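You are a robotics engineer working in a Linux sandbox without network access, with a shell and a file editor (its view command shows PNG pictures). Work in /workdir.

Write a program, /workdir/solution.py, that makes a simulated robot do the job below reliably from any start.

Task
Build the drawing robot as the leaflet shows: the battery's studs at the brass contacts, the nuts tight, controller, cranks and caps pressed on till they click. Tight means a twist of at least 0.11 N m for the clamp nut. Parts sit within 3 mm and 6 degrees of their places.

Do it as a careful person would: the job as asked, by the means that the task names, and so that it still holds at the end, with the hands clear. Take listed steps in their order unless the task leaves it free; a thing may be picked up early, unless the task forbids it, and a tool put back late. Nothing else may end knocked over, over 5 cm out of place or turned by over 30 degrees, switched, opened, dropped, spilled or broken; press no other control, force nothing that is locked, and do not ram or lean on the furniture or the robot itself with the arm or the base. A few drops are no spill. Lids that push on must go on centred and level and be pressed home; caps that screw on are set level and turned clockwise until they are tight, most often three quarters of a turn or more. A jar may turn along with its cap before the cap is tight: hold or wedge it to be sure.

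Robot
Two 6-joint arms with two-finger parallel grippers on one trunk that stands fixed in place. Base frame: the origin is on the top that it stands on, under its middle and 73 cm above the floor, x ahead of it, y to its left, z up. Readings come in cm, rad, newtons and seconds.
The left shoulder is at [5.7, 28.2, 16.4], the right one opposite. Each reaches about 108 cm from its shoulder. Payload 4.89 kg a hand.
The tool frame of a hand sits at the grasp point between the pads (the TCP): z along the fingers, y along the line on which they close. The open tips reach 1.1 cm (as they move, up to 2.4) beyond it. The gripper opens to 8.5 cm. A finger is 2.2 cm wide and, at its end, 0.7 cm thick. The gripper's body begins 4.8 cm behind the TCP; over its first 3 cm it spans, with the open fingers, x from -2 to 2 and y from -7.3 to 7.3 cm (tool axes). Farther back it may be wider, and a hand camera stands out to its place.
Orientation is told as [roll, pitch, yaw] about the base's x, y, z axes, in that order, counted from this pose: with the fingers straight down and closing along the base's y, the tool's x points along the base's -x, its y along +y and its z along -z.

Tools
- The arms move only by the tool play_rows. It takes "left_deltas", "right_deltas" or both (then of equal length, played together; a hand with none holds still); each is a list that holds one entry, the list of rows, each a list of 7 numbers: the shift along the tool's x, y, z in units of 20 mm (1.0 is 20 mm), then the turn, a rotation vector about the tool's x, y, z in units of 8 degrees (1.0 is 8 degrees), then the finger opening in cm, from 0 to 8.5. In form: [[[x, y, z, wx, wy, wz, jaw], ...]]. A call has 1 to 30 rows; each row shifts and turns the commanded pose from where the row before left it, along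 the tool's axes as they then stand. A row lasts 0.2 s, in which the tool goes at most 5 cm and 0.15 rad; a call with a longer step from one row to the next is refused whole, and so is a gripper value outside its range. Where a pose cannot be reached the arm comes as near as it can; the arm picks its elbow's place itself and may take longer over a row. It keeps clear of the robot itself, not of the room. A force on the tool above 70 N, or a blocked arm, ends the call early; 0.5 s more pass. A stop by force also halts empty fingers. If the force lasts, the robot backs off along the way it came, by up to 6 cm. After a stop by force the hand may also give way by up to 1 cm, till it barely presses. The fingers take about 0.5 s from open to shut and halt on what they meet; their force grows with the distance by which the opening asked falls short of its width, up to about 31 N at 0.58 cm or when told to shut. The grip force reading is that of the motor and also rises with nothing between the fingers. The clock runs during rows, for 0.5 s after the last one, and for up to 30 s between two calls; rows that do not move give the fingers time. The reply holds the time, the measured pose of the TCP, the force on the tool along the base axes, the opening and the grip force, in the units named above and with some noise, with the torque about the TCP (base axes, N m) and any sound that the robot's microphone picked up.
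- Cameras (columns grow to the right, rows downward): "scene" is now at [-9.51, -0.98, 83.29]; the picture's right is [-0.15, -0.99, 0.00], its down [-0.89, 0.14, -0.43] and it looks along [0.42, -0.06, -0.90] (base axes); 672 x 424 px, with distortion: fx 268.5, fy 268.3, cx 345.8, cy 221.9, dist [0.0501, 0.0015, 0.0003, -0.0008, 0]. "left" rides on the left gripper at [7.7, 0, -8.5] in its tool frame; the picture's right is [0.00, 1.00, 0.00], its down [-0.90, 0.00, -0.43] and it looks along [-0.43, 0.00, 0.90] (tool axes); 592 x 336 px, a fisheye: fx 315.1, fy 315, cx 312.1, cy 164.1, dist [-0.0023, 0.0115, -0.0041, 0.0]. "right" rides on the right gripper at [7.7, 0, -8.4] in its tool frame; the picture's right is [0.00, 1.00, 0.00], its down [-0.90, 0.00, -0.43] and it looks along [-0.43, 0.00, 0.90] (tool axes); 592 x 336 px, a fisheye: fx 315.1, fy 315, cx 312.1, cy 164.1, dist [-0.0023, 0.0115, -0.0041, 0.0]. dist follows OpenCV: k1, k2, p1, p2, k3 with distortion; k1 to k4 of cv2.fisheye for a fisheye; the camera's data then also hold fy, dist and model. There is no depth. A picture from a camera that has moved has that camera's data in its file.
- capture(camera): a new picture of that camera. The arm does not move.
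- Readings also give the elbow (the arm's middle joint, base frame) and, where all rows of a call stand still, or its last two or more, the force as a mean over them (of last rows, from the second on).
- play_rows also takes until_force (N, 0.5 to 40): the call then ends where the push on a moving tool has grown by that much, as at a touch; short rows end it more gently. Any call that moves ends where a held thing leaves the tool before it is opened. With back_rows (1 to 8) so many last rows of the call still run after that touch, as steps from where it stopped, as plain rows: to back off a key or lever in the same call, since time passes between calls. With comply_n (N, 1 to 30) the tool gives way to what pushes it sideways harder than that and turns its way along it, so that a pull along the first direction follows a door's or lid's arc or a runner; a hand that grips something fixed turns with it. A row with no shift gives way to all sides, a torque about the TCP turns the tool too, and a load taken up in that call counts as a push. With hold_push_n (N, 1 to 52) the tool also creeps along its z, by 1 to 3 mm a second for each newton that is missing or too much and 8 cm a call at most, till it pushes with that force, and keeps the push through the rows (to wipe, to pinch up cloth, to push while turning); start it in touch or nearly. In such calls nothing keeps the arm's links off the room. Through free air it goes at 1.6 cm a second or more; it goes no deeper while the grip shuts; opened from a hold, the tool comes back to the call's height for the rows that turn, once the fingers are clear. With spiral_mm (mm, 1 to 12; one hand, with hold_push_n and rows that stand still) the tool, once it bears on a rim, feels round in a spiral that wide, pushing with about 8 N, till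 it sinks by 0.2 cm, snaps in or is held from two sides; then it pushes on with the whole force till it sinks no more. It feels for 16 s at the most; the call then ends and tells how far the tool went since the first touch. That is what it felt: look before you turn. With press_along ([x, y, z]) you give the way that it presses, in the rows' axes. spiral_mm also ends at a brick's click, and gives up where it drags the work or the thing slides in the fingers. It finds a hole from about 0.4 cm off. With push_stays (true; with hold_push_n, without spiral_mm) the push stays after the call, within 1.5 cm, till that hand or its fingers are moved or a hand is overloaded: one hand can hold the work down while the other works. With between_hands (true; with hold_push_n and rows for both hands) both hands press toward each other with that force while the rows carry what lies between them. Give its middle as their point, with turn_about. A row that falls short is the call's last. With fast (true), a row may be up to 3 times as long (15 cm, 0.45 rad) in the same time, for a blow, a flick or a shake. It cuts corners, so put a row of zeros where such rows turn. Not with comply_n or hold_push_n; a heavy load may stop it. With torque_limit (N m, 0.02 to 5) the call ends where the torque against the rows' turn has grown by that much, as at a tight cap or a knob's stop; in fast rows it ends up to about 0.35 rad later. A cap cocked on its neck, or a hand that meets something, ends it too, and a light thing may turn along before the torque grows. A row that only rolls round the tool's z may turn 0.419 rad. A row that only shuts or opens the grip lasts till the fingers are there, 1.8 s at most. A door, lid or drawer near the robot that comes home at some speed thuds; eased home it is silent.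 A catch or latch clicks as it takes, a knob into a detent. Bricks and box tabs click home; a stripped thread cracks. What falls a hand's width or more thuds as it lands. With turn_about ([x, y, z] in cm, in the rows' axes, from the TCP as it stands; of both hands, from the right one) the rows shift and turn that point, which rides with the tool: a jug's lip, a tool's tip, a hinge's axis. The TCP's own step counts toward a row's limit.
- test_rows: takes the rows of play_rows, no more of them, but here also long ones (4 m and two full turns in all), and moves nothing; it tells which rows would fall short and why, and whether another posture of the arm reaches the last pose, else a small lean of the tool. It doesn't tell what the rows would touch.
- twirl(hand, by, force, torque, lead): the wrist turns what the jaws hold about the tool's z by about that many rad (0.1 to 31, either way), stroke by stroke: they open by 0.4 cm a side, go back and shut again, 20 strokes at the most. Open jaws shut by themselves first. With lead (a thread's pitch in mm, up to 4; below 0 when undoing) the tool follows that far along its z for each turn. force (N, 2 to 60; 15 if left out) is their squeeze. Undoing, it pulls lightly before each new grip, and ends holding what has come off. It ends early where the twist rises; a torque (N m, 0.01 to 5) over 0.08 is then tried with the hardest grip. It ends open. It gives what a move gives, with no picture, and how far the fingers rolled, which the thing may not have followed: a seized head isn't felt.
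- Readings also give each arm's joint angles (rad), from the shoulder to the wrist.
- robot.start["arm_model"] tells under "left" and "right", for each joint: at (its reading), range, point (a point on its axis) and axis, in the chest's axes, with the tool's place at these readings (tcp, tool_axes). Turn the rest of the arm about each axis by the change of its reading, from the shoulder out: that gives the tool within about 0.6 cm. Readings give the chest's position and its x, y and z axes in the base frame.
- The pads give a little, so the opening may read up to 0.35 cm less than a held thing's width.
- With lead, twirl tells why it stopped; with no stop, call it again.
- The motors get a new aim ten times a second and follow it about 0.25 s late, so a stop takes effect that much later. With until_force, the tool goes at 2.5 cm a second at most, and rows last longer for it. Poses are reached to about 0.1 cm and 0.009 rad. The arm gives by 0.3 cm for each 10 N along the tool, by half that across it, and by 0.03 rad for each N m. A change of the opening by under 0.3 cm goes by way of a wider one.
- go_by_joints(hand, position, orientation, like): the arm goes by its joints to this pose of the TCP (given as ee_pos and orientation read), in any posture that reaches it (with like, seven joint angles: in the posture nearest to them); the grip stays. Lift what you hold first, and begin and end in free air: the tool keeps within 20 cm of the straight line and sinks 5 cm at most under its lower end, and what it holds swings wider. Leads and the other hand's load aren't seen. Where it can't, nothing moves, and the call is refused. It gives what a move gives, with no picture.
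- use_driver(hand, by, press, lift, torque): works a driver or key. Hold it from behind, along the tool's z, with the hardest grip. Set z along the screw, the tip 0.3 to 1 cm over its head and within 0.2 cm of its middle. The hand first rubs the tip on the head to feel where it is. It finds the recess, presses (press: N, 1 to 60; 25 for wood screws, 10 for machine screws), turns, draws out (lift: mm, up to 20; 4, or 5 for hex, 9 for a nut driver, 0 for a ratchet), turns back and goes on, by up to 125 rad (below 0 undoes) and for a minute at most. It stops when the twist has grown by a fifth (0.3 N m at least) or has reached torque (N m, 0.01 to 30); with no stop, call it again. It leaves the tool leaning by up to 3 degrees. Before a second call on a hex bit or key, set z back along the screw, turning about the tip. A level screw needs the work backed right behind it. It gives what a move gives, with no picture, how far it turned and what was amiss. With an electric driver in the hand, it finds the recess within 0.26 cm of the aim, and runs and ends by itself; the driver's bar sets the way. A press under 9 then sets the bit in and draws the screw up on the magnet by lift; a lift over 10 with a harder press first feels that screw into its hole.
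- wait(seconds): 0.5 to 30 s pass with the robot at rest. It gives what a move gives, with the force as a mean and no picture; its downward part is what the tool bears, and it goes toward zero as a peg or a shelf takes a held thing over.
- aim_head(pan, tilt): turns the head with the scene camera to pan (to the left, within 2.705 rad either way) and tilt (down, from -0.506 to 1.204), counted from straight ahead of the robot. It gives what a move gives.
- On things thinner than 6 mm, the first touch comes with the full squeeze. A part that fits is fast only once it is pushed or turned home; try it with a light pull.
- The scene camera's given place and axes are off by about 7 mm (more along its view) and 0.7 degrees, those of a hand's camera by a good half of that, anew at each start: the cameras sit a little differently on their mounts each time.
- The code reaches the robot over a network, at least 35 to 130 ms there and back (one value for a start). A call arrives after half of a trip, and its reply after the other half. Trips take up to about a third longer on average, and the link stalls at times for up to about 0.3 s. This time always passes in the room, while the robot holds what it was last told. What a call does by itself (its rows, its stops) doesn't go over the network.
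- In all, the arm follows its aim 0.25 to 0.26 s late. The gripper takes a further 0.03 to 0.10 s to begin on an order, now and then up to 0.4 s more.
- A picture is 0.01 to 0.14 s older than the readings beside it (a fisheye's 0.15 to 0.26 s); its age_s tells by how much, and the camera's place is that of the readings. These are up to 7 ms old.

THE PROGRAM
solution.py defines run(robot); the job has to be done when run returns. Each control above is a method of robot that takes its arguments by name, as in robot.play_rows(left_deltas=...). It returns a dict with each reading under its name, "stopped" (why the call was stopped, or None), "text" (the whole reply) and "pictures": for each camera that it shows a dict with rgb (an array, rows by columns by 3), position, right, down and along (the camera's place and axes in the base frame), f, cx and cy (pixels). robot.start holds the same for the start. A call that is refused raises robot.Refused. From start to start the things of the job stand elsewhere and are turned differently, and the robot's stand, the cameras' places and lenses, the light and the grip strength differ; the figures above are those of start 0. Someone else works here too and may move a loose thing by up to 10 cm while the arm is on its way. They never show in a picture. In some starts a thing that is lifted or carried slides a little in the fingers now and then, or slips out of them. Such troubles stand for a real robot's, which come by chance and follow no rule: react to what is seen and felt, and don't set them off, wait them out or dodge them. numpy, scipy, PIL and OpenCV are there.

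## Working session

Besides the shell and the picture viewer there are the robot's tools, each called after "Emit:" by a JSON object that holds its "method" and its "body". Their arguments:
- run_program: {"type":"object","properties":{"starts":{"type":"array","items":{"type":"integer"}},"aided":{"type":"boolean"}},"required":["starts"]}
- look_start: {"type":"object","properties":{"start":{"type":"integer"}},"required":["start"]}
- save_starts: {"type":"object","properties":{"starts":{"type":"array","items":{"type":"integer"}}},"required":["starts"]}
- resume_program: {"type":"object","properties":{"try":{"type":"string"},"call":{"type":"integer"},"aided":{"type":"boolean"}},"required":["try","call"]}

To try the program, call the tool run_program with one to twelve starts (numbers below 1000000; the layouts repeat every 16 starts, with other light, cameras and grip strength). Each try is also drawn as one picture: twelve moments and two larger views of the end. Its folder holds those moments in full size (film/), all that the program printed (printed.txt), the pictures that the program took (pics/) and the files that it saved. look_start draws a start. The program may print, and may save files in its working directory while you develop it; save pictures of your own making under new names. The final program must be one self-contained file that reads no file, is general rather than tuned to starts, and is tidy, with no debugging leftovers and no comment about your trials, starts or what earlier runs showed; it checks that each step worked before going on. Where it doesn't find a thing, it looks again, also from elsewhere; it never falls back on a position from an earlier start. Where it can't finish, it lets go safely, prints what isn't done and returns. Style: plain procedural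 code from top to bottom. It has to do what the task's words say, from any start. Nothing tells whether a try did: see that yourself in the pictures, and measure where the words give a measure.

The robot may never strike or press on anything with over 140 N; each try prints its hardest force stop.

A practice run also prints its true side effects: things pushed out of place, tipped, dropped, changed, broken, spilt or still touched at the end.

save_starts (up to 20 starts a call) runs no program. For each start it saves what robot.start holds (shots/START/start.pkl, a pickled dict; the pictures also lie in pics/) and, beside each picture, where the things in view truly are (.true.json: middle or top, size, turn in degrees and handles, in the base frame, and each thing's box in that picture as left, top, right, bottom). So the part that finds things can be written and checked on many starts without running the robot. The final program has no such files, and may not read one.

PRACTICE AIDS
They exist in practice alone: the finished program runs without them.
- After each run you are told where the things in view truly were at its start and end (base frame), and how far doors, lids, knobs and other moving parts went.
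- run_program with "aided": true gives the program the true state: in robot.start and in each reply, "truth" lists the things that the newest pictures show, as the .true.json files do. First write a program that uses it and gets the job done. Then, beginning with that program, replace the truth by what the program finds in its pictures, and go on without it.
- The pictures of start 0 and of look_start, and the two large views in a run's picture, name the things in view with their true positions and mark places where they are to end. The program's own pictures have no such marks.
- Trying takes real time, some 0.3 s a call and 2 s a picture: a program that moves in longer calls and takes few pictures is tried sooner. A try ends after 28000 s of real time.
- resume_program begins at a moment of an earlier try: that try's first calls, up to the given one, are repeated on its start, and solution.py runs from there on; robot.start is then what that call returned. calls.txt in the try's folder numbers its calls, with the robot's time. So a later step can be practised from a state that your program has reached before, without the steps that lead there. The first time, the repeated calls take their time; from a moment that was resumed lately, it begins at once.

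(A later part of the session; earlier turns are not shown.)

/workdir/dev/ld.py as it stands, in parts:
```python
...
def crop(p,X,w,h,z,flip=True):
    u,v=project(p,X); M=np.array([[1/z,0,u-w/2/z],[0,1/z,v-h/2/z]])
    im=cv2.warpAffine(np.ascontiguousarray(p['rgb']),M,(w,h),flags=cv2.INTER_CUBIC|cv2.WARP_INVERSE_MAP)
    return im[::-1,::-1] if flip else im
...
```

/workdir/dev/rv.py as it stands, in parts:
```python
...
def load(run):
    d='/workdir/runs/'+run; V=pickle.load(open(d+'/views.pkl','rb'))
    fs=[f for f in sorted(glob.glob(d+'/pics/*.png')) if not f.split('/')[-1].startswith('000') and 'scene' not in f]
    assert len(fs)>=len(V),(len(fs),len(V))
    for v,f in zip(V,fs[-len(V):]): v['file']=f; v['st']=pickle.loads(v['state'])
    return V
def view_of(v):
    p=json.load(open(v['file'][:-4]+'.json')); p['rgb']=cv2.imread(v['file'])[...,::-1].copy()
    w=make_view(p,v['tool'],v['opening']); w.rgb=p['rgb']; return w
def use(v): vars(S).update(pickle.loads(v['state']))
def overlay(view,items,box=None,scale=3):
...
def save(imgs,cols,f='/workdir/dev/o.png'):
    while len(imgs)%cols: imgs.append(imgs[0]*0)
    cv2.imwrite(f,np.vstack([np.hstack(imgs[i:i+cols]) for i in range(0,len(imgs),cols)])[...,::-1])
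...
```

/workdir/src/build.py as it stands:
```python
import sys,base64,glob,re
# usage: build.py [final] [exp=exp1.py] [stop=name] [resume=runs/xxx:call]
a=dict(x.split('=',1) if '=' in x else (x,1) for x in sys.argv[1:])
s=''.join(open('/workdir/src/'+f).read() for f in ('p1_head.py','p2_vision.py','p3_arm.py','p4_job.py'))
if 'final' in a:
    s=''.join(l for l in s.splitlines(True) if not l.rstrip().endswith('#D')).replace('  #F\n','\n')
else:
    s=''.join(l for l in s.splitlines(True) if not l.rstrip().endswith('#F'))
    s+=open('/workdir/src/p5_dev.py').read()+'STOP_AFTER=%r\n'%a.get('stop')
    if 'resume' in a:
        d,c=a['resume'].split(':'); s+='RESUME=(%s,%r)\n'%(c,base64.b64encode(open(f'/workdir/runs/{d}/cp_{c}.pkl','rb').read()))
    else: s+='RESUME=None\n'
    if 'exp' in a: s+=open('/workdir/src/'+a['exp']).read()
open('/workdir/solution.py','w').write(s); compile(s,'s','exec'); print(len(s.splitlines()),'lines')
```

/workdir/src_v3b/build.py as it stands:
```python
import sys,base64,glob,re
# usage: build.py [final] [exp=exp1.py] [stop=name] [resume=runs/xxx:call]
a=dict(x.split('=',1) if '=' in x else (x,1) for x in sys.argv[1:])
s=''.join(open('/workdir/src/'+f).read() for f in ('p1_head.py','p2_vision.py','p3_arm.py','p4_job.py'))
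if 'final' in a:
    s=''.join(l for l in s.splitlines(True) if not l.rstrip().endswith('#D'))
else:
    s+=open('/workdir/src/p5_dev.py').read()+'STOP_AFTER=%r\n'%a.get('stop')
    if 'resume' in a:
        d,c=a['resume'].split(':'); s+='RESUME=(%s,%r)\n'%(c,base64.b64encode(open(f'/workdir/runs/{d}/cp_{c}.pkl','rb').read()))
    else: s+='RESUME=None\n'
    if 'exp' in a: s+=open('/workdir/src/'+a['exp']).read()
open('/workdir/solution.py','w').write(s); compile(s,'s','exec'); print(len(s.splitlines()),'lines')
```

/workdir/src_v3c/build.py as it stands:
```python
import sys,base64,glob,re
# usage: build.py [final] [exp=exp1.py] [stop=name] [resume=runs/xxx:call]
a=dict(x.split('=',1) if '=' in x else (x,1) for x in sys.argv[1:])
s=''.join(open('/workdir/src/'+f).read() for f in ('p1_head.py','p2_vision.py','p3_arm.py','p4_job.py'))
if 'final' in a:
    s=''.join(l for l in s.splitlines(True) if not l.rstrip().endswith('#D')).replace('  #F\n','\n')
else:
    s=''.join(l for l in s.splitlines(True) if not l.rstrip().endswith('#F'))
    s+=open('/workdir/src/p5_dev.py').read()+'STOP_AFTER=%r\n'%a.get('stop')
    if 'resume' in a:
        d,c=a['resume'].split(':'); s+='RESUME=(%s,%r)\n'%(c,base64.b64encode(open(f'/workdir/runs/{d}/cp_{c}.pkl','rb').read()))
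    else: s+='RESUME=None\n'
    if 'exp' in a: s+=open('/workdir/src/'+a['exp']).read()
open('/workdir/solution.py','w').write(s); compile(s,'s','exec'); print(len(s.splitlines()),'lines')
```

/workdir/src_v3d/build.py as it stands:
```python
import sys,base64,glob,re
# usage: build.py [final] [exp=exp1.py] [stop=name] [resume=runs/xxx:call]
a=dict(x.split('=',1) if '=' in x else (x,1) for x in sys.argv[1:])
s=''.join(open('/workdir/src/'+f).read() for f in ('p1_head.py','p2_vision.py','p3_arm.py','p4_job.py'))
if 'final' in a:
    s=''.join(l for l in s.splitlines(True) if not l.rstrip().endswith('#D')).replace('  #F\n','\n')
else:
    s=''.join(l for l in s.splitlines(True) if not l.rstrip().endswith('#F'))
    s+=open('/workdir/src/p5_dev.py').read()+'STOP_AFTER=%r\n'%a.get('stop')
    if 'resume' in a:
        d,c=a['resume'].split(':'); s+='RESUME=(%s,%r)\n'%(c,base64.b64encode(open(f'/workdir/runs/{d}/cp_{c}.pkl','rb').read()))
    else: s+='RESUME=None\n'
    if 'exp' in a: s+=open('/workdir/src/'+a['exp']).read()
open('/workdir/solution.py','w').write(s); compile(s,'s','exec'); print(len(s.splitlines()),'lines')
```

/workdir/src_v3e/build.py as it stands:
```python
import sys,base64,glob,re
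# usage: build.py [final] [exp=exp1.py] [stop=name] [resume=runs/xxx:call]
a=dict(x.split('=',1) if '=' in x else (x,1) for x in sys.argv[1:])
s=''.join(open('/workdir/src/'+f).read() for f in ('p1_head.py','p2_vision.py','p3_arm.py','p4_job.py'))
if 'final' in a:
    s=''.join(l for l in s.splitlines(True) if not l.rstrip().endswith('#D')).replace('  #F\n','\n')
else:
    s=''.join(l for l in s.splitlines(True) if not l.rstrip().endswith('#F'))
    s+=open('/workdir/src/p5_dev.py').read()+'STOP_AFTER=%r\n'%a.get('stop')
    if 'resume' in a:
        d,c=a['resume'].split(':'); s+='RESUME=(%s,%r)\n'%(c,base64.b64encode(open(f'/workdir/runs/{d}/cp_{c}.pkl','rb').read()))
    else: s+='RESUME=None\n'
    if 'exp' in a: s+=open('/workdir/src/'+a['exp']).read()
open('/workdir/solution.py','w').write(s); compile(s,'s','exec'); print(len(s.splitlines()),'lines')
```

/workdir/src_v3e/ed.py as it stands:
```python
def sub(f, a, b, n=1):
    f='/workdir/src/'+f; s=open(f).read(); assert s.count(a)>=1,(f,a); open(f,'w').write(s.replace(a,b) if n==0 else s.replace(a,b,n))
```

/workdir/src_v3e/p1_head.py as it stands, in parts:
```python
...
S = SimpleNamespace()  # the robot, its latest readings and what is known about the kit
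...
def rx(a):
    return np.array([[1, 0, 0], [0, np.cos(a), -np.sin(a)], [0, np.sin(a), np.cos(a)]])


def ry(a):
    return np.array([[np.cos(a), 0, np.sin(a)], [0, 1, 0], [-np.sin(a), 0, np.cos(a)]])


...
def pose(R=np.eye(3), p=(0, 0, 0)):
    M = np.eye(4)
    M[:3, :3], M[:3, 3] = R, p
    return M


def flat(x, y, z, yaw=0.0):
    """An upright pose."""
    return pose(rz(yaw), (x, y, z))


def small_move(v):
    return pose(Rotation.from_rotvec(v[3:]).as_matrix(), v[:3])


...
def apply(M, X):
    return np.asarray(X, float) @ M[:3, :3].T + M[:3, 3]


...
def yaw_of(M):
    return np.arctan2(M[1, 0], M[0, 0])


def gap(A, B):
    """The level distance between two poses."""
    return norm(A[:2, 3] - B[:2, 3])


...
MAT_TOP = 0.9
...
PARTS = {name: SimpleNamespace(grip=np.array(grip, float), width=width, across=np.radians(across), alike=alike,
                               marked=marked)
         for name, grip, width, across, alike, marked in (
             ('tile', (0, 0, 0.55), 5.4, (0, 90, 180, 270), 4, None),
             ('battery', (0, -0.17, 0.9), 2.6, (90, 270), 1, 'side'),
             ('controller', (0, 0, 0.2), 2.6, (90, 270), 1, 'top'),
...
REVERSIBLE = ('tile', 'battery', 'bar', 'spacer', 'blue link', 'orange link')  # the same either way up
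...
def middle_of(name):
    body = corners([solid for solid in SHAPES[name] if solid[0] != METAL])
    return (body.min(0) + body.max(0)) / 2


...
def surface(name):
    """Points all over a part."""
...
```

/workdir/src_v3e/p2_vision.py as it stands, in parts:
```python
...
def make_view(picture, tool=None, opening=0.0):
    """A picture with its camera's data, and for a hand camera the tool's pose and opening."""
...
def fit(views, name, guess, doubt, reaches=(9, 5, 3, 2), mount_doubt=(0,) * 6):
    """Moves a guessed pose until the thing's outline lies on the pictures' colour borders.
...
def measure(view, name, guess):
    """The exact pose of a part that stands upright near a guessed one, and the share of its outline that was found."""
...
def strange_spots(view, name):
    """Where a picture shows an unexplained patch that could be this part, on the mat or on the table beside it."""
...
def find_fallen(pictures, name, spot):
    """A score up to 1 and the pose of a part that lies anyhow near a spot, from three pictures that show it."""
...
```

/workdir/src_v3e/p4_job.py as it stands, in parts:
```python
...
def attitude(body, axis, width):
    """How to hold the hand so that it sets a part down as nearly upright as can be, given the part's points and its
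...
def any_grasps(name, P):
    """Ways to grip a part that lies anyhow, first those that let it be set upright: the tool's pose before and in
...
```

View /workdir/dev/o.png

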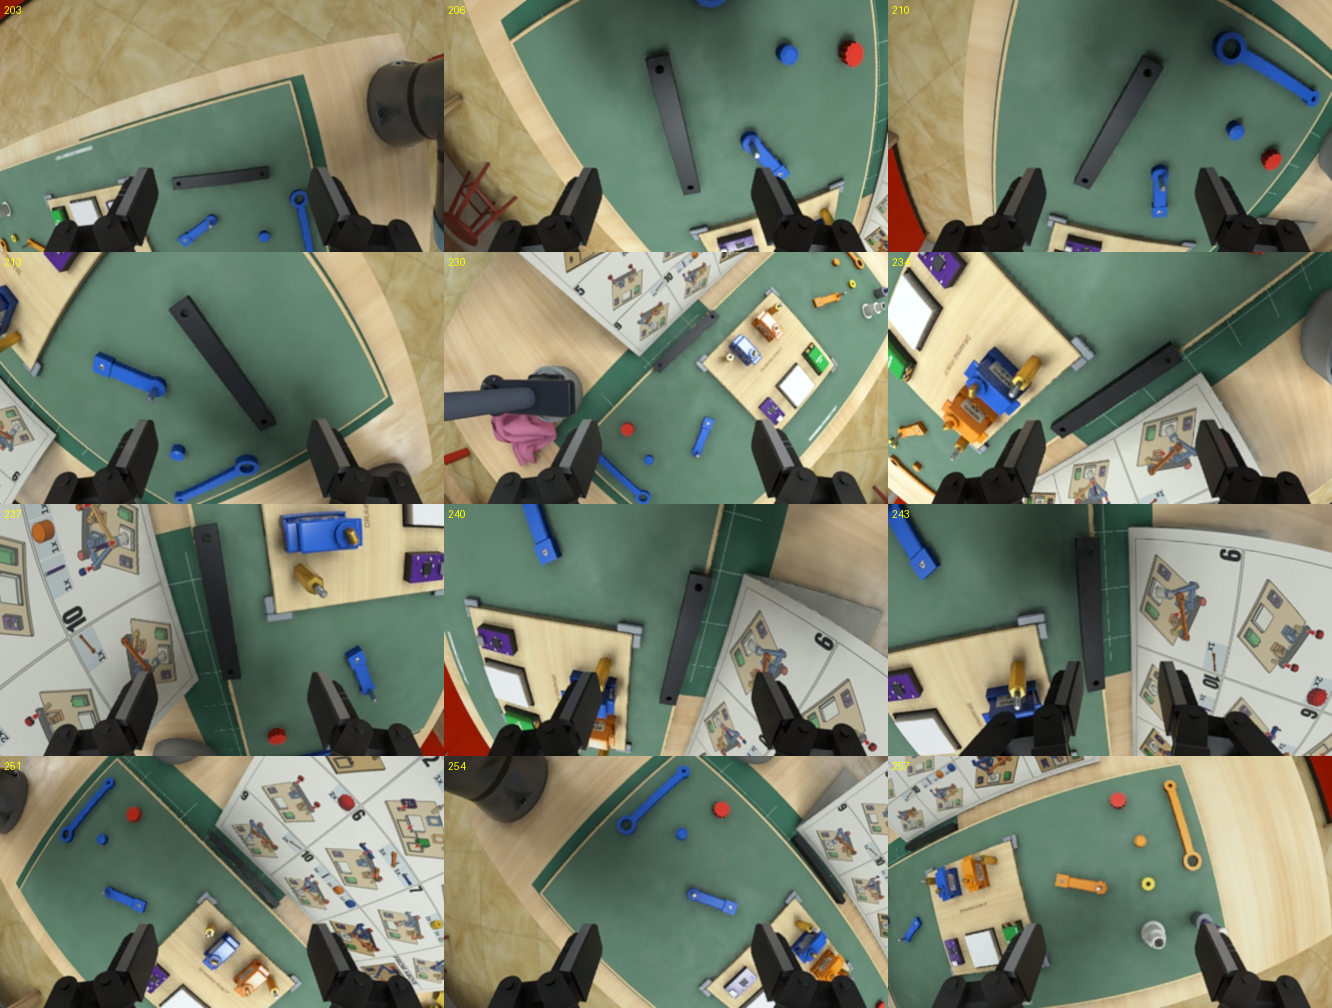

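```bash
cd /workdir/src && python3 build.py && cat /workdir/dev/lg; cat /workdir/dev/rv.py | head -40
```

```text
1775 lines
#!/bin/bash
# lg run from to
awk -v a=$2 -v b=$3 '$1>=a && $1<=b && !/TEST|FINAL/' /workdir/runs/$1/log.txt | sed 's/; the commanded pose is now the measured one//; s/play_rows //; s/the right tool went since the first touch/went/; s/the left tool went since the first touch/went/; s/stopped in row//' | tr -s ' ' | cut -c1-${4:-150}
import sys,pickle,glob,os,time,json
exec(''.join(l for f in ('p1_head.py','p2_vision.py','p3_arm.py','p4_job.py') for l in open('/workdir/src/'+f) if not l.rstrip().endswith('#F')))
np.set_printoptions(precision=3,suppress=True,linewidth=200)
def note(*a): pass
def truth_gap(*a): return ''
def in_kit(M): return (inv(S.world['base'])@M)[:3,3]
def load(run):
    d='/workdir/runs/'+run; V=pickle.load(open(d+'/views.pkl','rb'))
    fs=[f for f in sorted(glob.glob(d+'/pics/*.png')) if not f.split('/')[-1].startswith('000') and 'scene' not in f]
    assert len(fs)>=len(V),(len(fs),len(V))
    for v,f in zip(V,fs[-len(V):]): v['file']=f; v['st']=pickle.loads(v['state'])
    return V
def view_of(v):
    p=json.load(open(v['file'][:-4]+'.json')); p['rgb']=cv2.imread(v['file'])[...,::-1].copy()
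    w=make_view(p,v['tool'],v['opening']); w.rgb=p['rgb']; return w
def use(v): vars(S).update(pickle.loads(v['state']))
def overlay(view,items,box=None,scale=3):
    img=cv2.resize(view.rgb,None,fx=scale,fy=scale,interpolation=cv2.INTER_CUBIC); al=[]
    for name,M in items:
        X,n,s=outline(view,name,M); uv=pixels(view,apply(inv(camera(view))@M,X)); al.append(uv)
        for u in uv: cv2.circle(img,tuple(np.rint((u+.5)*scale-.5).astype(int)),1,(255,0,255),-1)
    if box:
        uv=np.vstack(al); c=((uv.min(0)+uv.max(0))/2 if len(uv) else np.array([300,170]))*scale
        img=cv2.getRectSubPix(img,box,tuple(map(float,c)))
    return img
def save(imgs,cols,f='/workdir/dev/o.png'):
    while len(imgs)%cols: imgs.append(imgs[0]*0)
    cv2.imwrite(f,np.vstack([np.hstack(imgs[i:i+cols]) for i in range(0,len(imgs),cols)])[...,::-1])
def at(run,call):
    V=load(run); v=min(V,key=lambda v:abs(v['call']-call)); use(v); return view_of(v)
PAL=np.array([(90,60,90),(60,130,90),(220,190,140),(0,0,0),(0,60,255),(255,130,0),(255,0,0),(255,255,0),(160,0,220),(0,255,0),(255,255,255),(0,200,200),(0,100,100),(0,0,0),(0,0,0)],float)
def classes(w):
    m=w.maps[:METAL].astype(float)/255; t=m.sum(0)
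    return (np.einsum('cij,ck->ijk',m,PAL[:METAL])/np.maximum(t,1)[...,None]+np.maximum(1-t,0)[...,None]*np.array([110,70,110])).astype(np.uint8)
```

Emit:
{"method": "run_program", "body": {"starts": [523], "aided": true}}

```text
start 523: the program ran to its end; ended at 1010 s after 627 calls; force stops 0; side effects: none; picture: runs/027_start523/film.png
truly, at the start (base frame, cm): blue servo middle [21.9, 0.0, 3.3], turned 45.0 degrees; blue link middle [12.0, -15.5, 1.4], turned -45.0 degrees; orange servo middle [45.3, 23.3, 3.3], turned 45.0 degrees; orange link middle [60.8, 33.3, 1.4], turned -45.0 degrees; servo bar middle [30.1, -24.4, 1.4], turned 45.0 degrees; elbow spacer middle [60.8, 23.3, 1.4], turned 45.0 degrees; drawing tile middle [59.4, 10.6, 1.5], turned 45.0 degrees; pen carriage middle [65.1, 17.7, 3.9], turned 45.0 degrees; plotter pen middle [70.0, 22.6, 5.6], turned 45.0 degrees; block battery middle [24.0, -19.8, 1.8], turned 135.0 degrees; plotter controller middle [34.3, -13.1, 1.7], turned 45.0 degrees; clamp nut middle [13.8, -6.0, 1.6], turned 45.0 degrees; clamp nut middle [51.3, 31.5, 1.6], turned 45.0 degrees; blue crank middle [26.6, -7.3, 2.3], turned 45.0 degrees; orange crank middle [52.6, 18.6, 2.8], turned 45.0 degrees; blue elbow cap middle [17.3, -11.7, 1.6], turned 45.0 degrees
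truly, at the end (base frame, cm): blue servo middle [33.5, 7.5, 4.2], turned 45.0 degrees; blue link middle [38.4, 1.4, 7.3], turned -1.0 degrees; orange servo middle [37.8, 11.7, 4.2], turned 44.0 degrees; orange link middle [43.8, 6.9, 8.3], turned -90.0 degrees; servo bar middle [34.8, 10.4, 5.9], turned 45.0 degrees; elbow spacer middle [43.7, 12.8, 7.2], turned -20.0 degrees; drawing tile middle [43.9, 1.4, 2.4], turned 45.0 degrees; pen carriage middle [43.9, 1.3, 6.0], turned -3.0 degrees; plotter pen middle [43.9, 1.3, 7.7], turned 105.0 degrees; block battery middle [48.3, 6.3, 2.7], turned 45.0 degrees; plotter controller middle [38.9, -3.0, 2.6], turned 45.0 degrees; clamp nut middle [30.5, 6.1, 7.1], turned 33.0 degrees; clamp nut middle [39.1, 14.7, 7.1], turned 30.0 degrees; blue crank middle [33.3, 4.4, 7.2], turned 45.0 degrees; orange crank middle [41.0, 11.9, 7.7], turned 44.0 degrees; blue elbow cap middle [32.4, 1.6, 8.5], turned 15.0 degrees
```

```bash
cd /workdir; cp final_v1.py solution.py; dev/lg 027_start523 160 260 170 | head -70; cat runs/026_start523/pics/230_right.json | head -c 700
```

```text
160 194s grasp blue servo True lean 0 dir 89
161 194s measured 0.891 [-16.47 8.97 -0.88 0.22] T[-0.1 -0. 0. ] y45 t0
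164 200s closed 2.01 41.9 [-0.9, -0.8, 0.0]
165 200s grip 0.75 [-0.07 0.02 -0.08] T[-0.1 0.1 -0.1] y45 t0
167 202s == CHECKPOINT blue servo over
168 202s grip 0.85 [ 0.01 -0.01 -0.03] T[-0.1 0.1 -0.1] y45 t0
172 208s touch off [0.09 0.07 1.24] F [1.0, -0.5, 0.2] T [-0.01, 0.01, -0.02] jaw 2.01
173 208s TEXT went: [0.0, -0.04, -1.0] | 2 (right hand): it sank and bears again, or is held from two sides
173 211s felt off [ 0.02 -0.01 0.1 ] F [0.1, -0.5, 0.0] T [0.02, 0.0, -0.06] jaw 2.01
183 219s placed blue servo 3 0.84 [-2.99 6.06 0. 0.79] gap 0.05 free 0.97 dz 0.12 tilt 0.5 T[0. 0. 0.] y45 t0
183 219s == CHECKPOINT bar
185 223s grasp bar True lean 0 dir -180
186 223s measured 0.652 [-26.68 -13.96 -0.88 0.33] T[-0.9 -1. 0. ] y45 t0
189 229s closed 1.82 41.8 [0.1, -1.6, 1.2]
190 229s grip 0.54 [ 0.01 0. -0.05] T[-0.9 -0.9 -0. ] y45 t0
192 233s == CHECKPOINT bar over
193 233s grip 0.83 [ 0.08 -0. -0.05] T[-0.9 -0.9 -0.1] y45 t1
197 237s touch off [-0.02 0.09 1.84] F [-0.2, -0.2, -0.5] T [-0.01, -0.01, -0.04] jaw 1.82
198 237s TEXT went: [0.01, -0.09, -0.96] | 2 (right hand): it sank and bears again, or is held from two sides
198 244s felt off [-0.4 0.03 0.8 ] F [0.4, -0.3, 0.9] T [-0.02, 0.0, -0.01] jaw 1.82
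199 245s down off [-0.4 0.03 0.8 ] F [0.6, 0.2, 1.1] T [0.04, -0.01, 0.04] jaw 1.82
199 245s !!!! not home
201 247s grip 0.75 [ 0.05 0.03 -0.08] T[-0.8 -0.9 -0.1] y45 t2
204 250s touch off [-0.01 0.02 1.85] F [-0.3, -0.7, 0.1] T [-0.01, 0.02, 0.0] jaw 1.82
205 250s TEXT went: [0.04, 0.08, -0.58] | 2 (right hand): it sank and bears again, or is held from two sides
205 254s felt off [-0.16 0.06 1. ] F [-0.1, 0.3, -0.1] T [0.05, 0.0, 0.04] jaw 1.82
206 255s down off [-0.17 0.07 1. ] F [0.0, 0.9, 0.7] T [0.02, -0.02, 0.0] jaw 1.82
206 255s !!!! not home
208 256s grip 0.78 [ 0.05 -0.03 -0.07] T[-0.9 -0.8 -0.1] y46 t2
210 259s touch off [-0.03 0.05 2.02] F [1.1, -0.2, -0.9] T [-0.01, -0.03, 0.03] jaw 1.82
211 259s TEXT went: [0.04, 0.04, -0.85] | 2 (right hand): it sank and bears again, or is held from two sides
211 262s felt off [-0.23 0.07 1.08] F [-0.3, 0.7, 1.0] T [0.05, -0.04, 0.01] jaw 1.82
212 263s down off [-0.23 0.07 1.08] F [-0.3, -0.2, 0.4] T [0.0, -0.02, 0.0] jaw 1.82
212 263s !!!! not home
216 272s set down bar lean 0 tilt 0 z 0.353 [-21.52 -8.24 -0.52 -0.79]
221 276s spot bar 1.56 [-22.66 -8.28 -0.88 -0.57] T[-0.1 0.1 0. ] y44 t0
223 278s grasp bar True lean 0 dir 179
224 278s measured 0.899 [-22.66 -8.22 -0.88 -0.82] T[-0.1 0. 0. ] y44 t0
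227 284s closed 1.79 41.4 [0.4, -0.1, 0.0]
228 284s grip 0.74 [-0.04 0.02 -0.05] T[-0. -0.1 -0.1] y44 t0
230 288s == CHECKPOINT bar over
231 288s grip 0.98 [-0.04 -0.02 -0.07] T[-0. -0. -0.1] y45 t0
233 292s touch off [0.07 0.06 0.18] F [0.3, 0.0, 1.8] T [-0.08, 0.11, 0.0] jaw 1.79
243 300s placed bar 3 0.84 [ 0.07 7.32 3.62 -0.05] gap 0.09 free 0.93 dz 0.12 tilt 1.8 T[-0.1 -0. 0.1] y45 t0
243 300s == CHECKPOINT first nut
245 302s grasp first nut True lean 0 dir 165
246 302s measured 0.84 [-26.51 10.46 -0.88 0. ] T[-0. 0. 0.] y45 t0
250 309s closed 2.14 41.6 [0.1, -0.5, 0.1]
251 309s grip 0.75 [-0.02 -0.01 -0.04] T[-0. 0. -0.] y45 t0
253 312s == CHECKPOINT first nut over
254 312s grip 1.00 [0. 0.02 0. ] T[-0. -0. 0.] y60 t0
257 316s touch off [ 0.01 -0.02 0.54] F [0.2, -0.1, -0.3] T [0.06, 0.04, -0.04] jaw 2.14
258 316s TEXT went: [-0.03, 0.02, 0.0] | 2 (right hand): it sank and bears again, or is held from two sides
258 320s felt off [-0.02 -0. 0.53] F [-0.8, -0.9, 0.0] T [-0.08, 0.04, 0.01] jaw 2.14
259 320s TEXT twirl fingers rolled: 18.326 | strokes: 7
259 380s twirl off [-0.09 -0.06 0.34] F [-0.2, -0.6, 0.6] T [0.04, 0.0, -0.02] jaw 3.32
260 380s TEXT twirl fingers rolled: 18.85 | strokes: 7
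260 446s twirl off [-0.03 0.01 0.12] F [0.9, 0.7, 0.7] T [0.03, 0.01, 0.0] jaw 3.32
{"position": [22.18, 3.24, 40.8], "right": [1.0, 0.0031, 0.0014], "down": [0.0031, -1.0, 0.0059], "along": [0.0014, -0.0059, -1.0], "f": 315.1, "cx": 312.1, "cy": 164.1, "fy": 315.0, "dist": [-0.0023, 0.0115, -0.0041, 0.0], "model": "fisheye", "age_s": 0.184}
```

```bash
cd /workdir/dev; cat > t80.py <<'E'
from rv import *
vars(S).update(pickle.load(open('/workdir/runs/027_start523/cp_183.pkl','rb')))
V=load('027_start523'); w=view_of(V[3]); T2C=inv(V[3]['tool'])@w.told
def pv(n,op=8.5):
    f=f'/workdir/runs/026_start523/pics/{n:03d}_right'
    p=json.load(open(f+'.json')); p['rgb']=cv2.imread(f+'.png')[...,::-1].copy()
    w=make_view(p,np.eye(4),op); w.tool=w.told@inv(T2C); w.rgb=p['rgb']; return w
def kit(M): 
    K=inv(S.world['base'])@M; return K[:3,3].round(2), np.degrees(yaw_of(K)).round(1), K[2,:3].round(2)
if __name__=='__main__':
    for n in (195,203,206,210,213,230,234,237,240,243,251): print(n, kit(pv(n).told)[0], 'tool',kit(pv(n).tool))
    print('bar known',kit(S.world['bar']))
    v=pv(195,4.4); P,sh=measure(v,'bar',S.world['bar']); print('measure',kit(P),sh)
    known=S.world.pop('bar')
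    o=pv(203); sp=strange_spots(o,'bar'); print([apply(inv(S.world['base']),s) for s in sp])
    vs=[pv(n) for n in (206,210,213)]
    sc,M=find_fallen(vs+[o],'bar',sp[0]); print(sc,kit(M),S.dbg, apply(M,middle_of('bar')))
    o2=pv(230); sp2=strange_spots(o2,'bar'); print([apply(inv(S.world['base']),s) for s in sp2])
    vs2=[pv(n) for n in (234,237,240)]
    sc,M2=find_fallen(vs2+[o2],'bar',sp2[0]); print(sc,kit(M2),S.dbg)
    save([overlay(v,[('bar',P)],None,1)]+[overlay(x,[('bar',M)],None,1) for x in vs[:2]]+[overlay(x,[('bar',M2)],None,1) for x in vs2[:2]+[pv(243,4.4)]],2)
E
python3 t80.py
```

```text
195 [-35.73 -14.1   17.15] tool (array([-28.04, -14.11,   8.68]), np.float64(-179.9), array([-0.,  0., -1.]))
203 [-27.86 -13.74  32.65] tool (array([-26.98, -10.62,  21.69]), np.float64(-105.3), array([ 0.43,  0.  , -0.9 ]))
206 [-33.52  -3.41  17.17] tool (array([-25.99,  -6.24,   9.04]), np.float64(159.8), array([-0.04, -0.  , -1.  ]))
210 [-33.57  -9.48  17.31] tool (array([-25.99,  -6.81,   9.18]), np.float64(-160.3), array([-0.04,  0.  , -1.  ]))
213 [-17.72 -12.62  17.23] tool (array([-23.83,  -7.41,   9.09]), np.float64(-40.3), array([-0.04,  0.  , -1.  ]))
230 [-14.05  11.12  39.02] tool (array([-16.43,   8.75,  28.09]), np.float64(45.2), array([ 0.42,  0.  , -0.91]))
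234 [-16.38   6.18  17.26] tool (array([-11.24,  12.33,   9.11]), np.float64(-129.8), array([-0.04,  0.  , -1.  ]))
237 [-1.41 11.8  17.21] tool (array([-9.35, 13.2 ,  9.11]), np.float64(-9.9), array([-0.05,  0.  , -1.  ]))
240 [-19.76  11.57  17.3 ] tool (array([-11.8 ,  12.97,   9.2 ]), np.float64(-169.8), array([-0.05,  0.  , -1.  ]))
243 [-16.43  10.61  17.26] tool (array([-8.71, 13.22,  9.24]), np.float64(178.3), array([ 0.01,  0.34, -0.94]))
251 [-8.75 14.05 32.69] tool (array([-6.44, 11.66, 21.75]), np.float64(134.9), array([ 0.43, -0.  , -0.9 ]))
bar known (array([-26.36, -14.  ,  -0.88]), np.float64(0.1), array([0., 0., 1.]))
measure (array([-26.84, -14.07,  -0.88]), np.float64(-0.2), array([0., 0., 1.])) 0.6503496503496503
[array([-24.739,  -6.485,  -0.402])]
0.7996649519703378 (array([-24.06,  -6.87,  -0.78]), np.float64(-7.9), array([-0., -0.,  1.])) [(0.8, 0), (0.74, 32), (0.67, 180), (0.64, 148), (0.53, 82), (0.49, 79), (0.44, 90), (0.44, 90), (0.18, 115), (0.13, 149), (0.11, 180), (0.03, 90)] [ 27.816 -16.562   1.498]
[array([-10.414,  13.31 ,  -0.389])]
0.9551093837616103 (array([-8.67, 14.06, -0.82]), np.float64(178.1), array([0., 0., 1.])) [(0.96, 0), (0.95, 0), (0.95, 0), (0.92, 1), (0.91, 1), (0.89, 14), (0.82, 56), (0.81, 56), (0.79, 123), (0.63, 90), (0.63, 90), (0.63, 90)]
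```

View /workdir/dev/o.png

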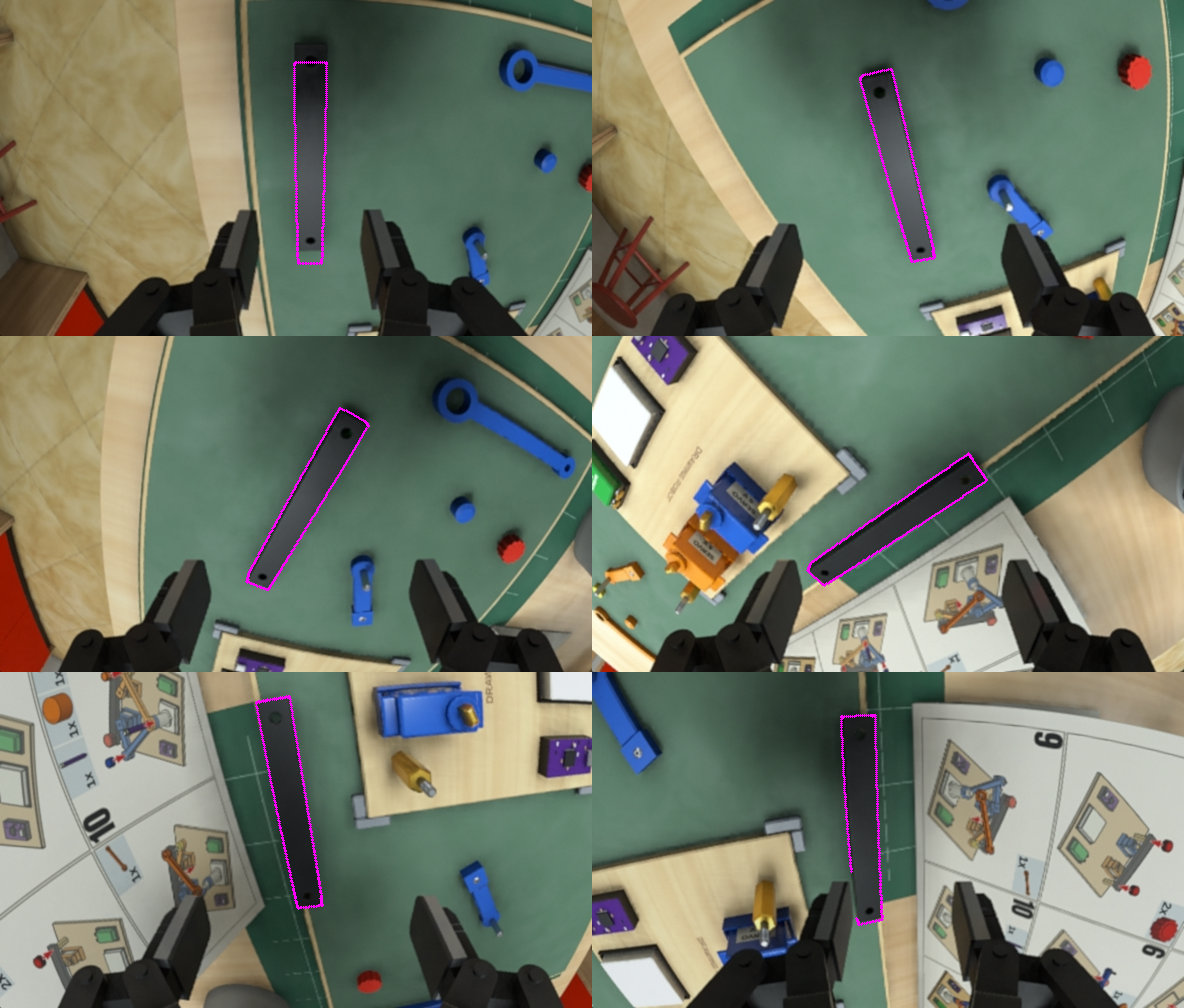

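```bash
cd /workdir/dev; cat > t81.py <<'E'
from t80 import *
known=S.world.pop('bar')
o=pv(203); sp=strange_spots(o,'bar'); vs=[pv(n) for n in (206,210,213)]
mount=S.mount.copy(); rng=np.random.default_rng(0)
for k in range(8):
    S.mount=mount@small_move(np.r_[rng.normal(0,0.03,3),rng.normal(0,0.001,3)])
    sp=strange_spots(o,'bar'); sc,M=find_fallen(vs+[o],'bar',sp[0]); print(round(sc,2),kit(M),S.dbg[:4])
S.mount=mount
# what a set-down does with an upside-down pose
mid=pose(p=middle_of('bar')); U=M if M[2,2]<0 else M@mid@pose(rx(np.pi))@inv(mid)
for before,G,width,opening in islice(any_grasps('bar',U),3):
    grip=inv(G)@U; body=apply(grip,surface('bar')); up=attitude(body,grip[:3,2],width)[1]
    print('height of middle at set-down', round(MAT_TOP+np.ptp(body@up)/2,2))
S.world['bar']=known
v=pv(195,4.4)
for d in (0,-1,1): P,sh=fit([v],'bar',known@flat(d,0,0),(1,1,0,0,0,0.2)); print(d,kit(P)[:2],round(sh,2))
E
time python3 t81.py
```

```text
0.79 (array([-24.06,  -6.88,  -0.75]), np.float64(-7.9), array([0., 0., 1.])) [(0.79, 0), (0.74, 179), (0.74, 31), (0.72, 178)]
0.79 (array([-24.09,  -6.85,  -0.75]), np.float64(-7.9), array([-0., -0.,  1.])) [(0.79, 0), (0.75, 180), (0.72, 36), (0.71, 157)]
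0.64 (array([-23.97,  -6.64,  -0.25]), np.float64(-7.8), array([-0.  ,  0.66,  0.75])) [(0.64, 41), (0.61, 0), (0.53, 71), (0.53, 71)]
0.79 (array([-24.06,  -6.88,  -0.75]), np.float64(-7.9), array([-0., -0.,  1.])) [(0.79, 0), (0.74, 32), (0.71, 54), (0.52, 180)]
0.8 (array([-24.07,  -6.86,  -0.79]), np.float64(-7.9), array([-0., -0.,  1.])) [(0.8, 0), (0.8, 0), (0.76, 1), (0.74, 35)]
0.77 (array([-24.04,  -6.9 ,  -0.7 ]), np.float64(-7.8), array([ 0., -0.,  1.])) [(0.77, 0), (0.73, 180), (0.72, 179), (0.71, 37)]
0.74 (array([-24.03,  -6.92,  -0.66]), np.float64(-7.8), array([ 0., -0.,  1.])) [(0.74, 0), (0.71, 39), (0.7, 179), (0.68, 140)]
0.78 (array([-24.1 ,  -6.83,  -0.83]), np.float64(-7.8), array([ 0., -0.,  1.])) [(0.78, 0), (0.78, 0), (0.72, 180), (0.65, 37)]
height of middle at set-down 7.74
height of middle at set-down 7.74
height of middle at set-down 7.74
0 (array([-26.84, -14.07,  -0.88]), np.float64(-0.2)) 0.65
-1 (array([-28.04, -14.07,  -0.88]), np.float64(-0.2)) 0.81
1 (array([-26.19, -14.07,  -0.88]), np.float64(-0.2)) 0.61
real	0m22.912s
user	0m22.922s
sys	0m0.148s
```

```bash
cd /workdir/src; cp -r /workdir/src /workdir/src_v3f; grep -n "def end_for_end" -A6 p1_head.py p2_vision.py; grep -n "def measure" -A10 p2_vision.py; grep -n "for (M, share), bonus" -B4 -A6 p2_vision.py; cat ed.py
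```

```text
p1_head.py:208:def end_for_end(name, M):
p1_head.py-209-    """A part's pose after half a turn about its middle."""
p1_head.py-210-    middle = pose(p=middle_of(name) * [1, 1, 0])
p1_head.py-211-    return M @ middle @ flat(0, 0, 0, np.pi) @ inv(middle)
p1_head.py-212-
p1_head.py-213-
p1_head.py-214-def surface(name):
344:def measure(view, name, guess):
345-    """The exact pose of a part that stands upright near a guessed one, and the share of its outline that was found."""
346-    doubt = (1, 1, 0, 0, 0, 0.2 * (PARTS[name].alike > 0))
347-    fits = [fit([view], name, guess, doubt)]
348-    if PARTS[name].marked not in ('top', 'side'):
349-        return fits[0]
350-    fits.append(fit([view], name, end_for_end(name, fits[0][0]), doubt, (5, 3, 2)))
351-    S.dbg = [(round(f[1], 2), round(float(marking_seen(view, name, f[0])), 2)) for f in fits]  #D
352-    return max(fits, key=lambda f: f[1] * ('crank' in name) + 0.2 * marking_seen(view, name, f[0]))
353-
354-
437-    for M in sorted(map(improved, seeds), key=overlap, reverse=True)[:6]:
438-        free = fit(views, name, M, (1, 1, 1, *turning), (12, 7, 5, 3, 2))
439-        M = levelled(free[0])
440-        resting = fit(views, name, M, (1, 1, 1, *turning * np.rint(np.abs(M[2, :3]))), (7, 4, 3, 2))
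441:        for (M, share), bonus in ((free, 0), (resting, 0.04)):
442-            bonus += 0.2 * sum(hollow_seen(view, name, M) for view in views) if part.marked == 'below' else 0
443-            bonus -= 0.15 * np.clip(room(apply(M, body), [name]), 0, 0.5)
444-            found.append(((2 * overlap(M) + share) / 3 + bonus + 0.02 * M[2, 2], M))
445-    S.dbg = sorted([(round(float(f[0]), 2), int(np.degrees(np.arccos(np.clip(f[1][2, 2], -1, 1))))) for f in found])[::-1]  #D
446-    return max(found, key=lambda f: f[0])
447-
def sub(f, a, b, n=1):
    f='/workdir/src/'+f; s=open(f).read(); assert s.count(a)>=1,(f,a); open(f,'w').write(s.replace(a,b) if n==0 else s.replace(a,b,n))
```

```bash
cd /workdir/src; PYTHONPATH=. python3 - <<'E'
from ed import sub
sub('p1_head.py','''def surface(name):''','''def top_up(name, M):
    """A part that is the same either way up is taken to lie with its top uppermost."""
    middle, over = pose(p=middle_of(name)), pose(ry(np.pi) if name == 'battery' else rx(np.pi))
    return M @ middle @ over @ inv(middle) if name in REVERSIBLE and M[2, 2] < 0 else M


def surface(name):''')
sub('p2_vision.py','''        for (M, share), bonus in ((free, 0), (resting, 0.04)):
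''','''        for (M, share), bonus in ((free, 0), (resting, 0.04)):
            M = top_up(name, M)
''')
sub('p2_vision.py','''    fits = [fit([view], name, guess, doubt)]
    if PARTS[name].marked not in ('top', 'side'):
''','''    fits = [fit([view], name, guess, doubt)]
    if name == 'bar':  # its long sides fit anywhere along it, so its ends are looked for further off too
        slid = [fit([view], name, fits[0][0] @ flat(x, 0, 0), doubt) for x in (-1, 1)]
        return max(fits + slid, key=lambda f: f[1] + 0.04 * (f is fits[0]))
    if PARTS[name].marked not in ('top', 'side'):
''')
E
cd ../dev; cat > t82.py <<'E'
from rv import *
from multiprocessing import Pool
def one(run):
    out=[]
    try: V=load(run)
    except Exception as e: return out
    for v in V:
        st=v['st']
        if 'bar' in st.get('world',{}) and 'bar' not in st['done'] and 'blue servo' in st['done'] and abs(st['world']['bar'][2,3]-MAT_TOP)<0.01 and v['opening']<5 and gap(v['tool'],st['world']['bar'])<3.5:
            use(v); w=view_of(v); k=S.world['bar']
            a=fit([w],'bar',k,(1,1,0,0,0,0.2)); b=measure(w,'bar',k)
            out.append((run,v['call'],round(a[1],2),round(b[1],2),round(gap(a[0],b[0]),2)))
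    return out
runs=sorted(os.path.basename(os.path.dirname(f)) for f in glob.glob('/workdir/runs/02[23457]*/views.pkl'))
with Pool(4) as p: R=sum(p.map(one,runs),[])
print(len(R),'pick views; changed:'); [print(r) for r in R if r[4]>0.03]
print('lowest shares',sorted(r[3] for r in R)[:6])
E
time python3 t82.py; python3 t81.py | head -8; nproc
```

```text
35 pick views; changed:
('027_start523', 186, np.float64(0.65), np.float64(0.85), np.float64(1.29))
lowest shares [np.float64(0.71), np.float64(0.79), np.float64(0.81), np.float64(0.82), np.float64(0.84), np.float64(0.85)]
0.79 (array([-24.06,  -6.88,  -0.75]), np.float64(-7.9), array([0., 0., 1.])) [(0.79, 0), (0.78, 0), (0.76, 1), (0.74, 31)]
0.79 (array([-24.09,  -6.85,  -0.75]), np.float64(172.1), array([ 0., -0.,  1.])) [(0.79, 0), (0.79, 0), (0.74, 22), (0.72, 36)]
0.64 (array([-23.97,  -6.64,  -0.25]), np.float64(-7.8), array([-0.  ,  0.66,  0.75])) [(0.64, 41), (0.61, 0), (0.53, 71), (0.53, 71)]
0.79 (array([-24.06,  -6.88,  -0.75]), np.float64(-7.9), array([-0., -0.,  1.])) [(0.79, 0), (0.74, 32), (0.71, 54), (0.56, 0)]
0.8 (array([-24.07,  -6.86,  -0.79]), np.float64(-7.9), array([-0., -0.,  1.])) [(0.8, 0), (0.8, 0), (0.76, 1), (0.74, 35)]
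0.77 (array([-24.04,  -6.9 ,  -0.7 ]), np.float64(-7.8), array([ 0., -0.,  1.])) [(0.77, 0), (0.77, 0), (0.76, 0), (0.73, 37)]
0.74 (array([-24.03,  -6.92,  -0.66]), np.float64(172.2), array([ 0., -0.,  1.])) [(0.74, 0), (0.74, 0), (0.71, 39), (0.71, 39)]
0.78 (array([-24.1 ,  -6.83,  -0.83]), np.float64(-7.8), array([ 0., -0.,  1.])) [(0.78, 0), (0.78, 0), (0.76, 0), (0.65, 37)]
2
real	0m4.823s
user	0m8.306s
sys	0m0.668s
```

```bash
cd /workdir/src; grep -n "MAT_HALF - 2" -B4 -A3 p4_job.py p3_arm.py; cd /workdir; cat > dev/ends.py <<'E'
import sys,glob
from PIL import Image, ImageDraw
runs=sorted(glob.glob(f'/workdir/runs/{sys.argv[1]}_start*'))
o=Image.new('RGB',(400*3,280*((len(runs)+2)//3)))
for i,r in enumerate(runs):
    im=Image.open(sorted(glob.glob(r+'/pics/*.png'))[-1]).convert('RGB').crop((112,0,512,280))
    ImageDraw.Draw(im).text((4,4),r.split('start')[-1],fill=(255,0,255)); o.paste(im,(400*(i%3),280*(i//3)))
o.save('/workdir/dev/o.png')
E
python3 dev/ends.py 026; wc -c runs/026_start*/printed.txt | tr '\n' ' '
```

```text
p4_job.py-437-    spots = [spot for spot in spots if room([spot], ['mat']) > 1.5]
p4_job.py-438-    for turn, spot in product(np.radians(range(-150, 181, 30)), spots):
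p4_job.py-439-        R = rz(turn) @ level
p4_job.py-440-        M = pose(R, spot - R @ body.mean(0) * [1, 1, 0] - UP * (body @ up).min())
p4_job.py:441:        if joints_for(M) is not None and (np.abs(apply(inv(mat) @ M, body)[:, :2] - MAT_MIDDLE) < MAT_HALF - 2).all():
p4_job.py-442-            options.append((abs(norm((foot - spot)[:2]) - 55) + 6 * abs(turn) + 0.3 * gap(M, tool()), M))
p4_job.py-443-    for clear, (_, M) in product((3.5, 2.2, 1.2), sorted(options, key=lambda o: o[0])):
p4_job.py-444-        hand = hand_points(min(opening + 2 * clear, 8.5))
  0 runs/026_start512/printed.txt   0 runs/026_start513/printed.txt   0 runs/026_start514/printed.txt   0 runs/026_start515/printed.txt   0 runs/026_start516/printed.txt   0 runs/026_start517/printed.txt   0 runs/026_start518/printed.txt   0 runs/026_start519/printed.txt   0 runs/026_start520/printed.txt   0 runs/026_start521/printed.txt   0 runs/026_start522/printed.txt 348 runs/026_start523/printed.txt 348 total 
```

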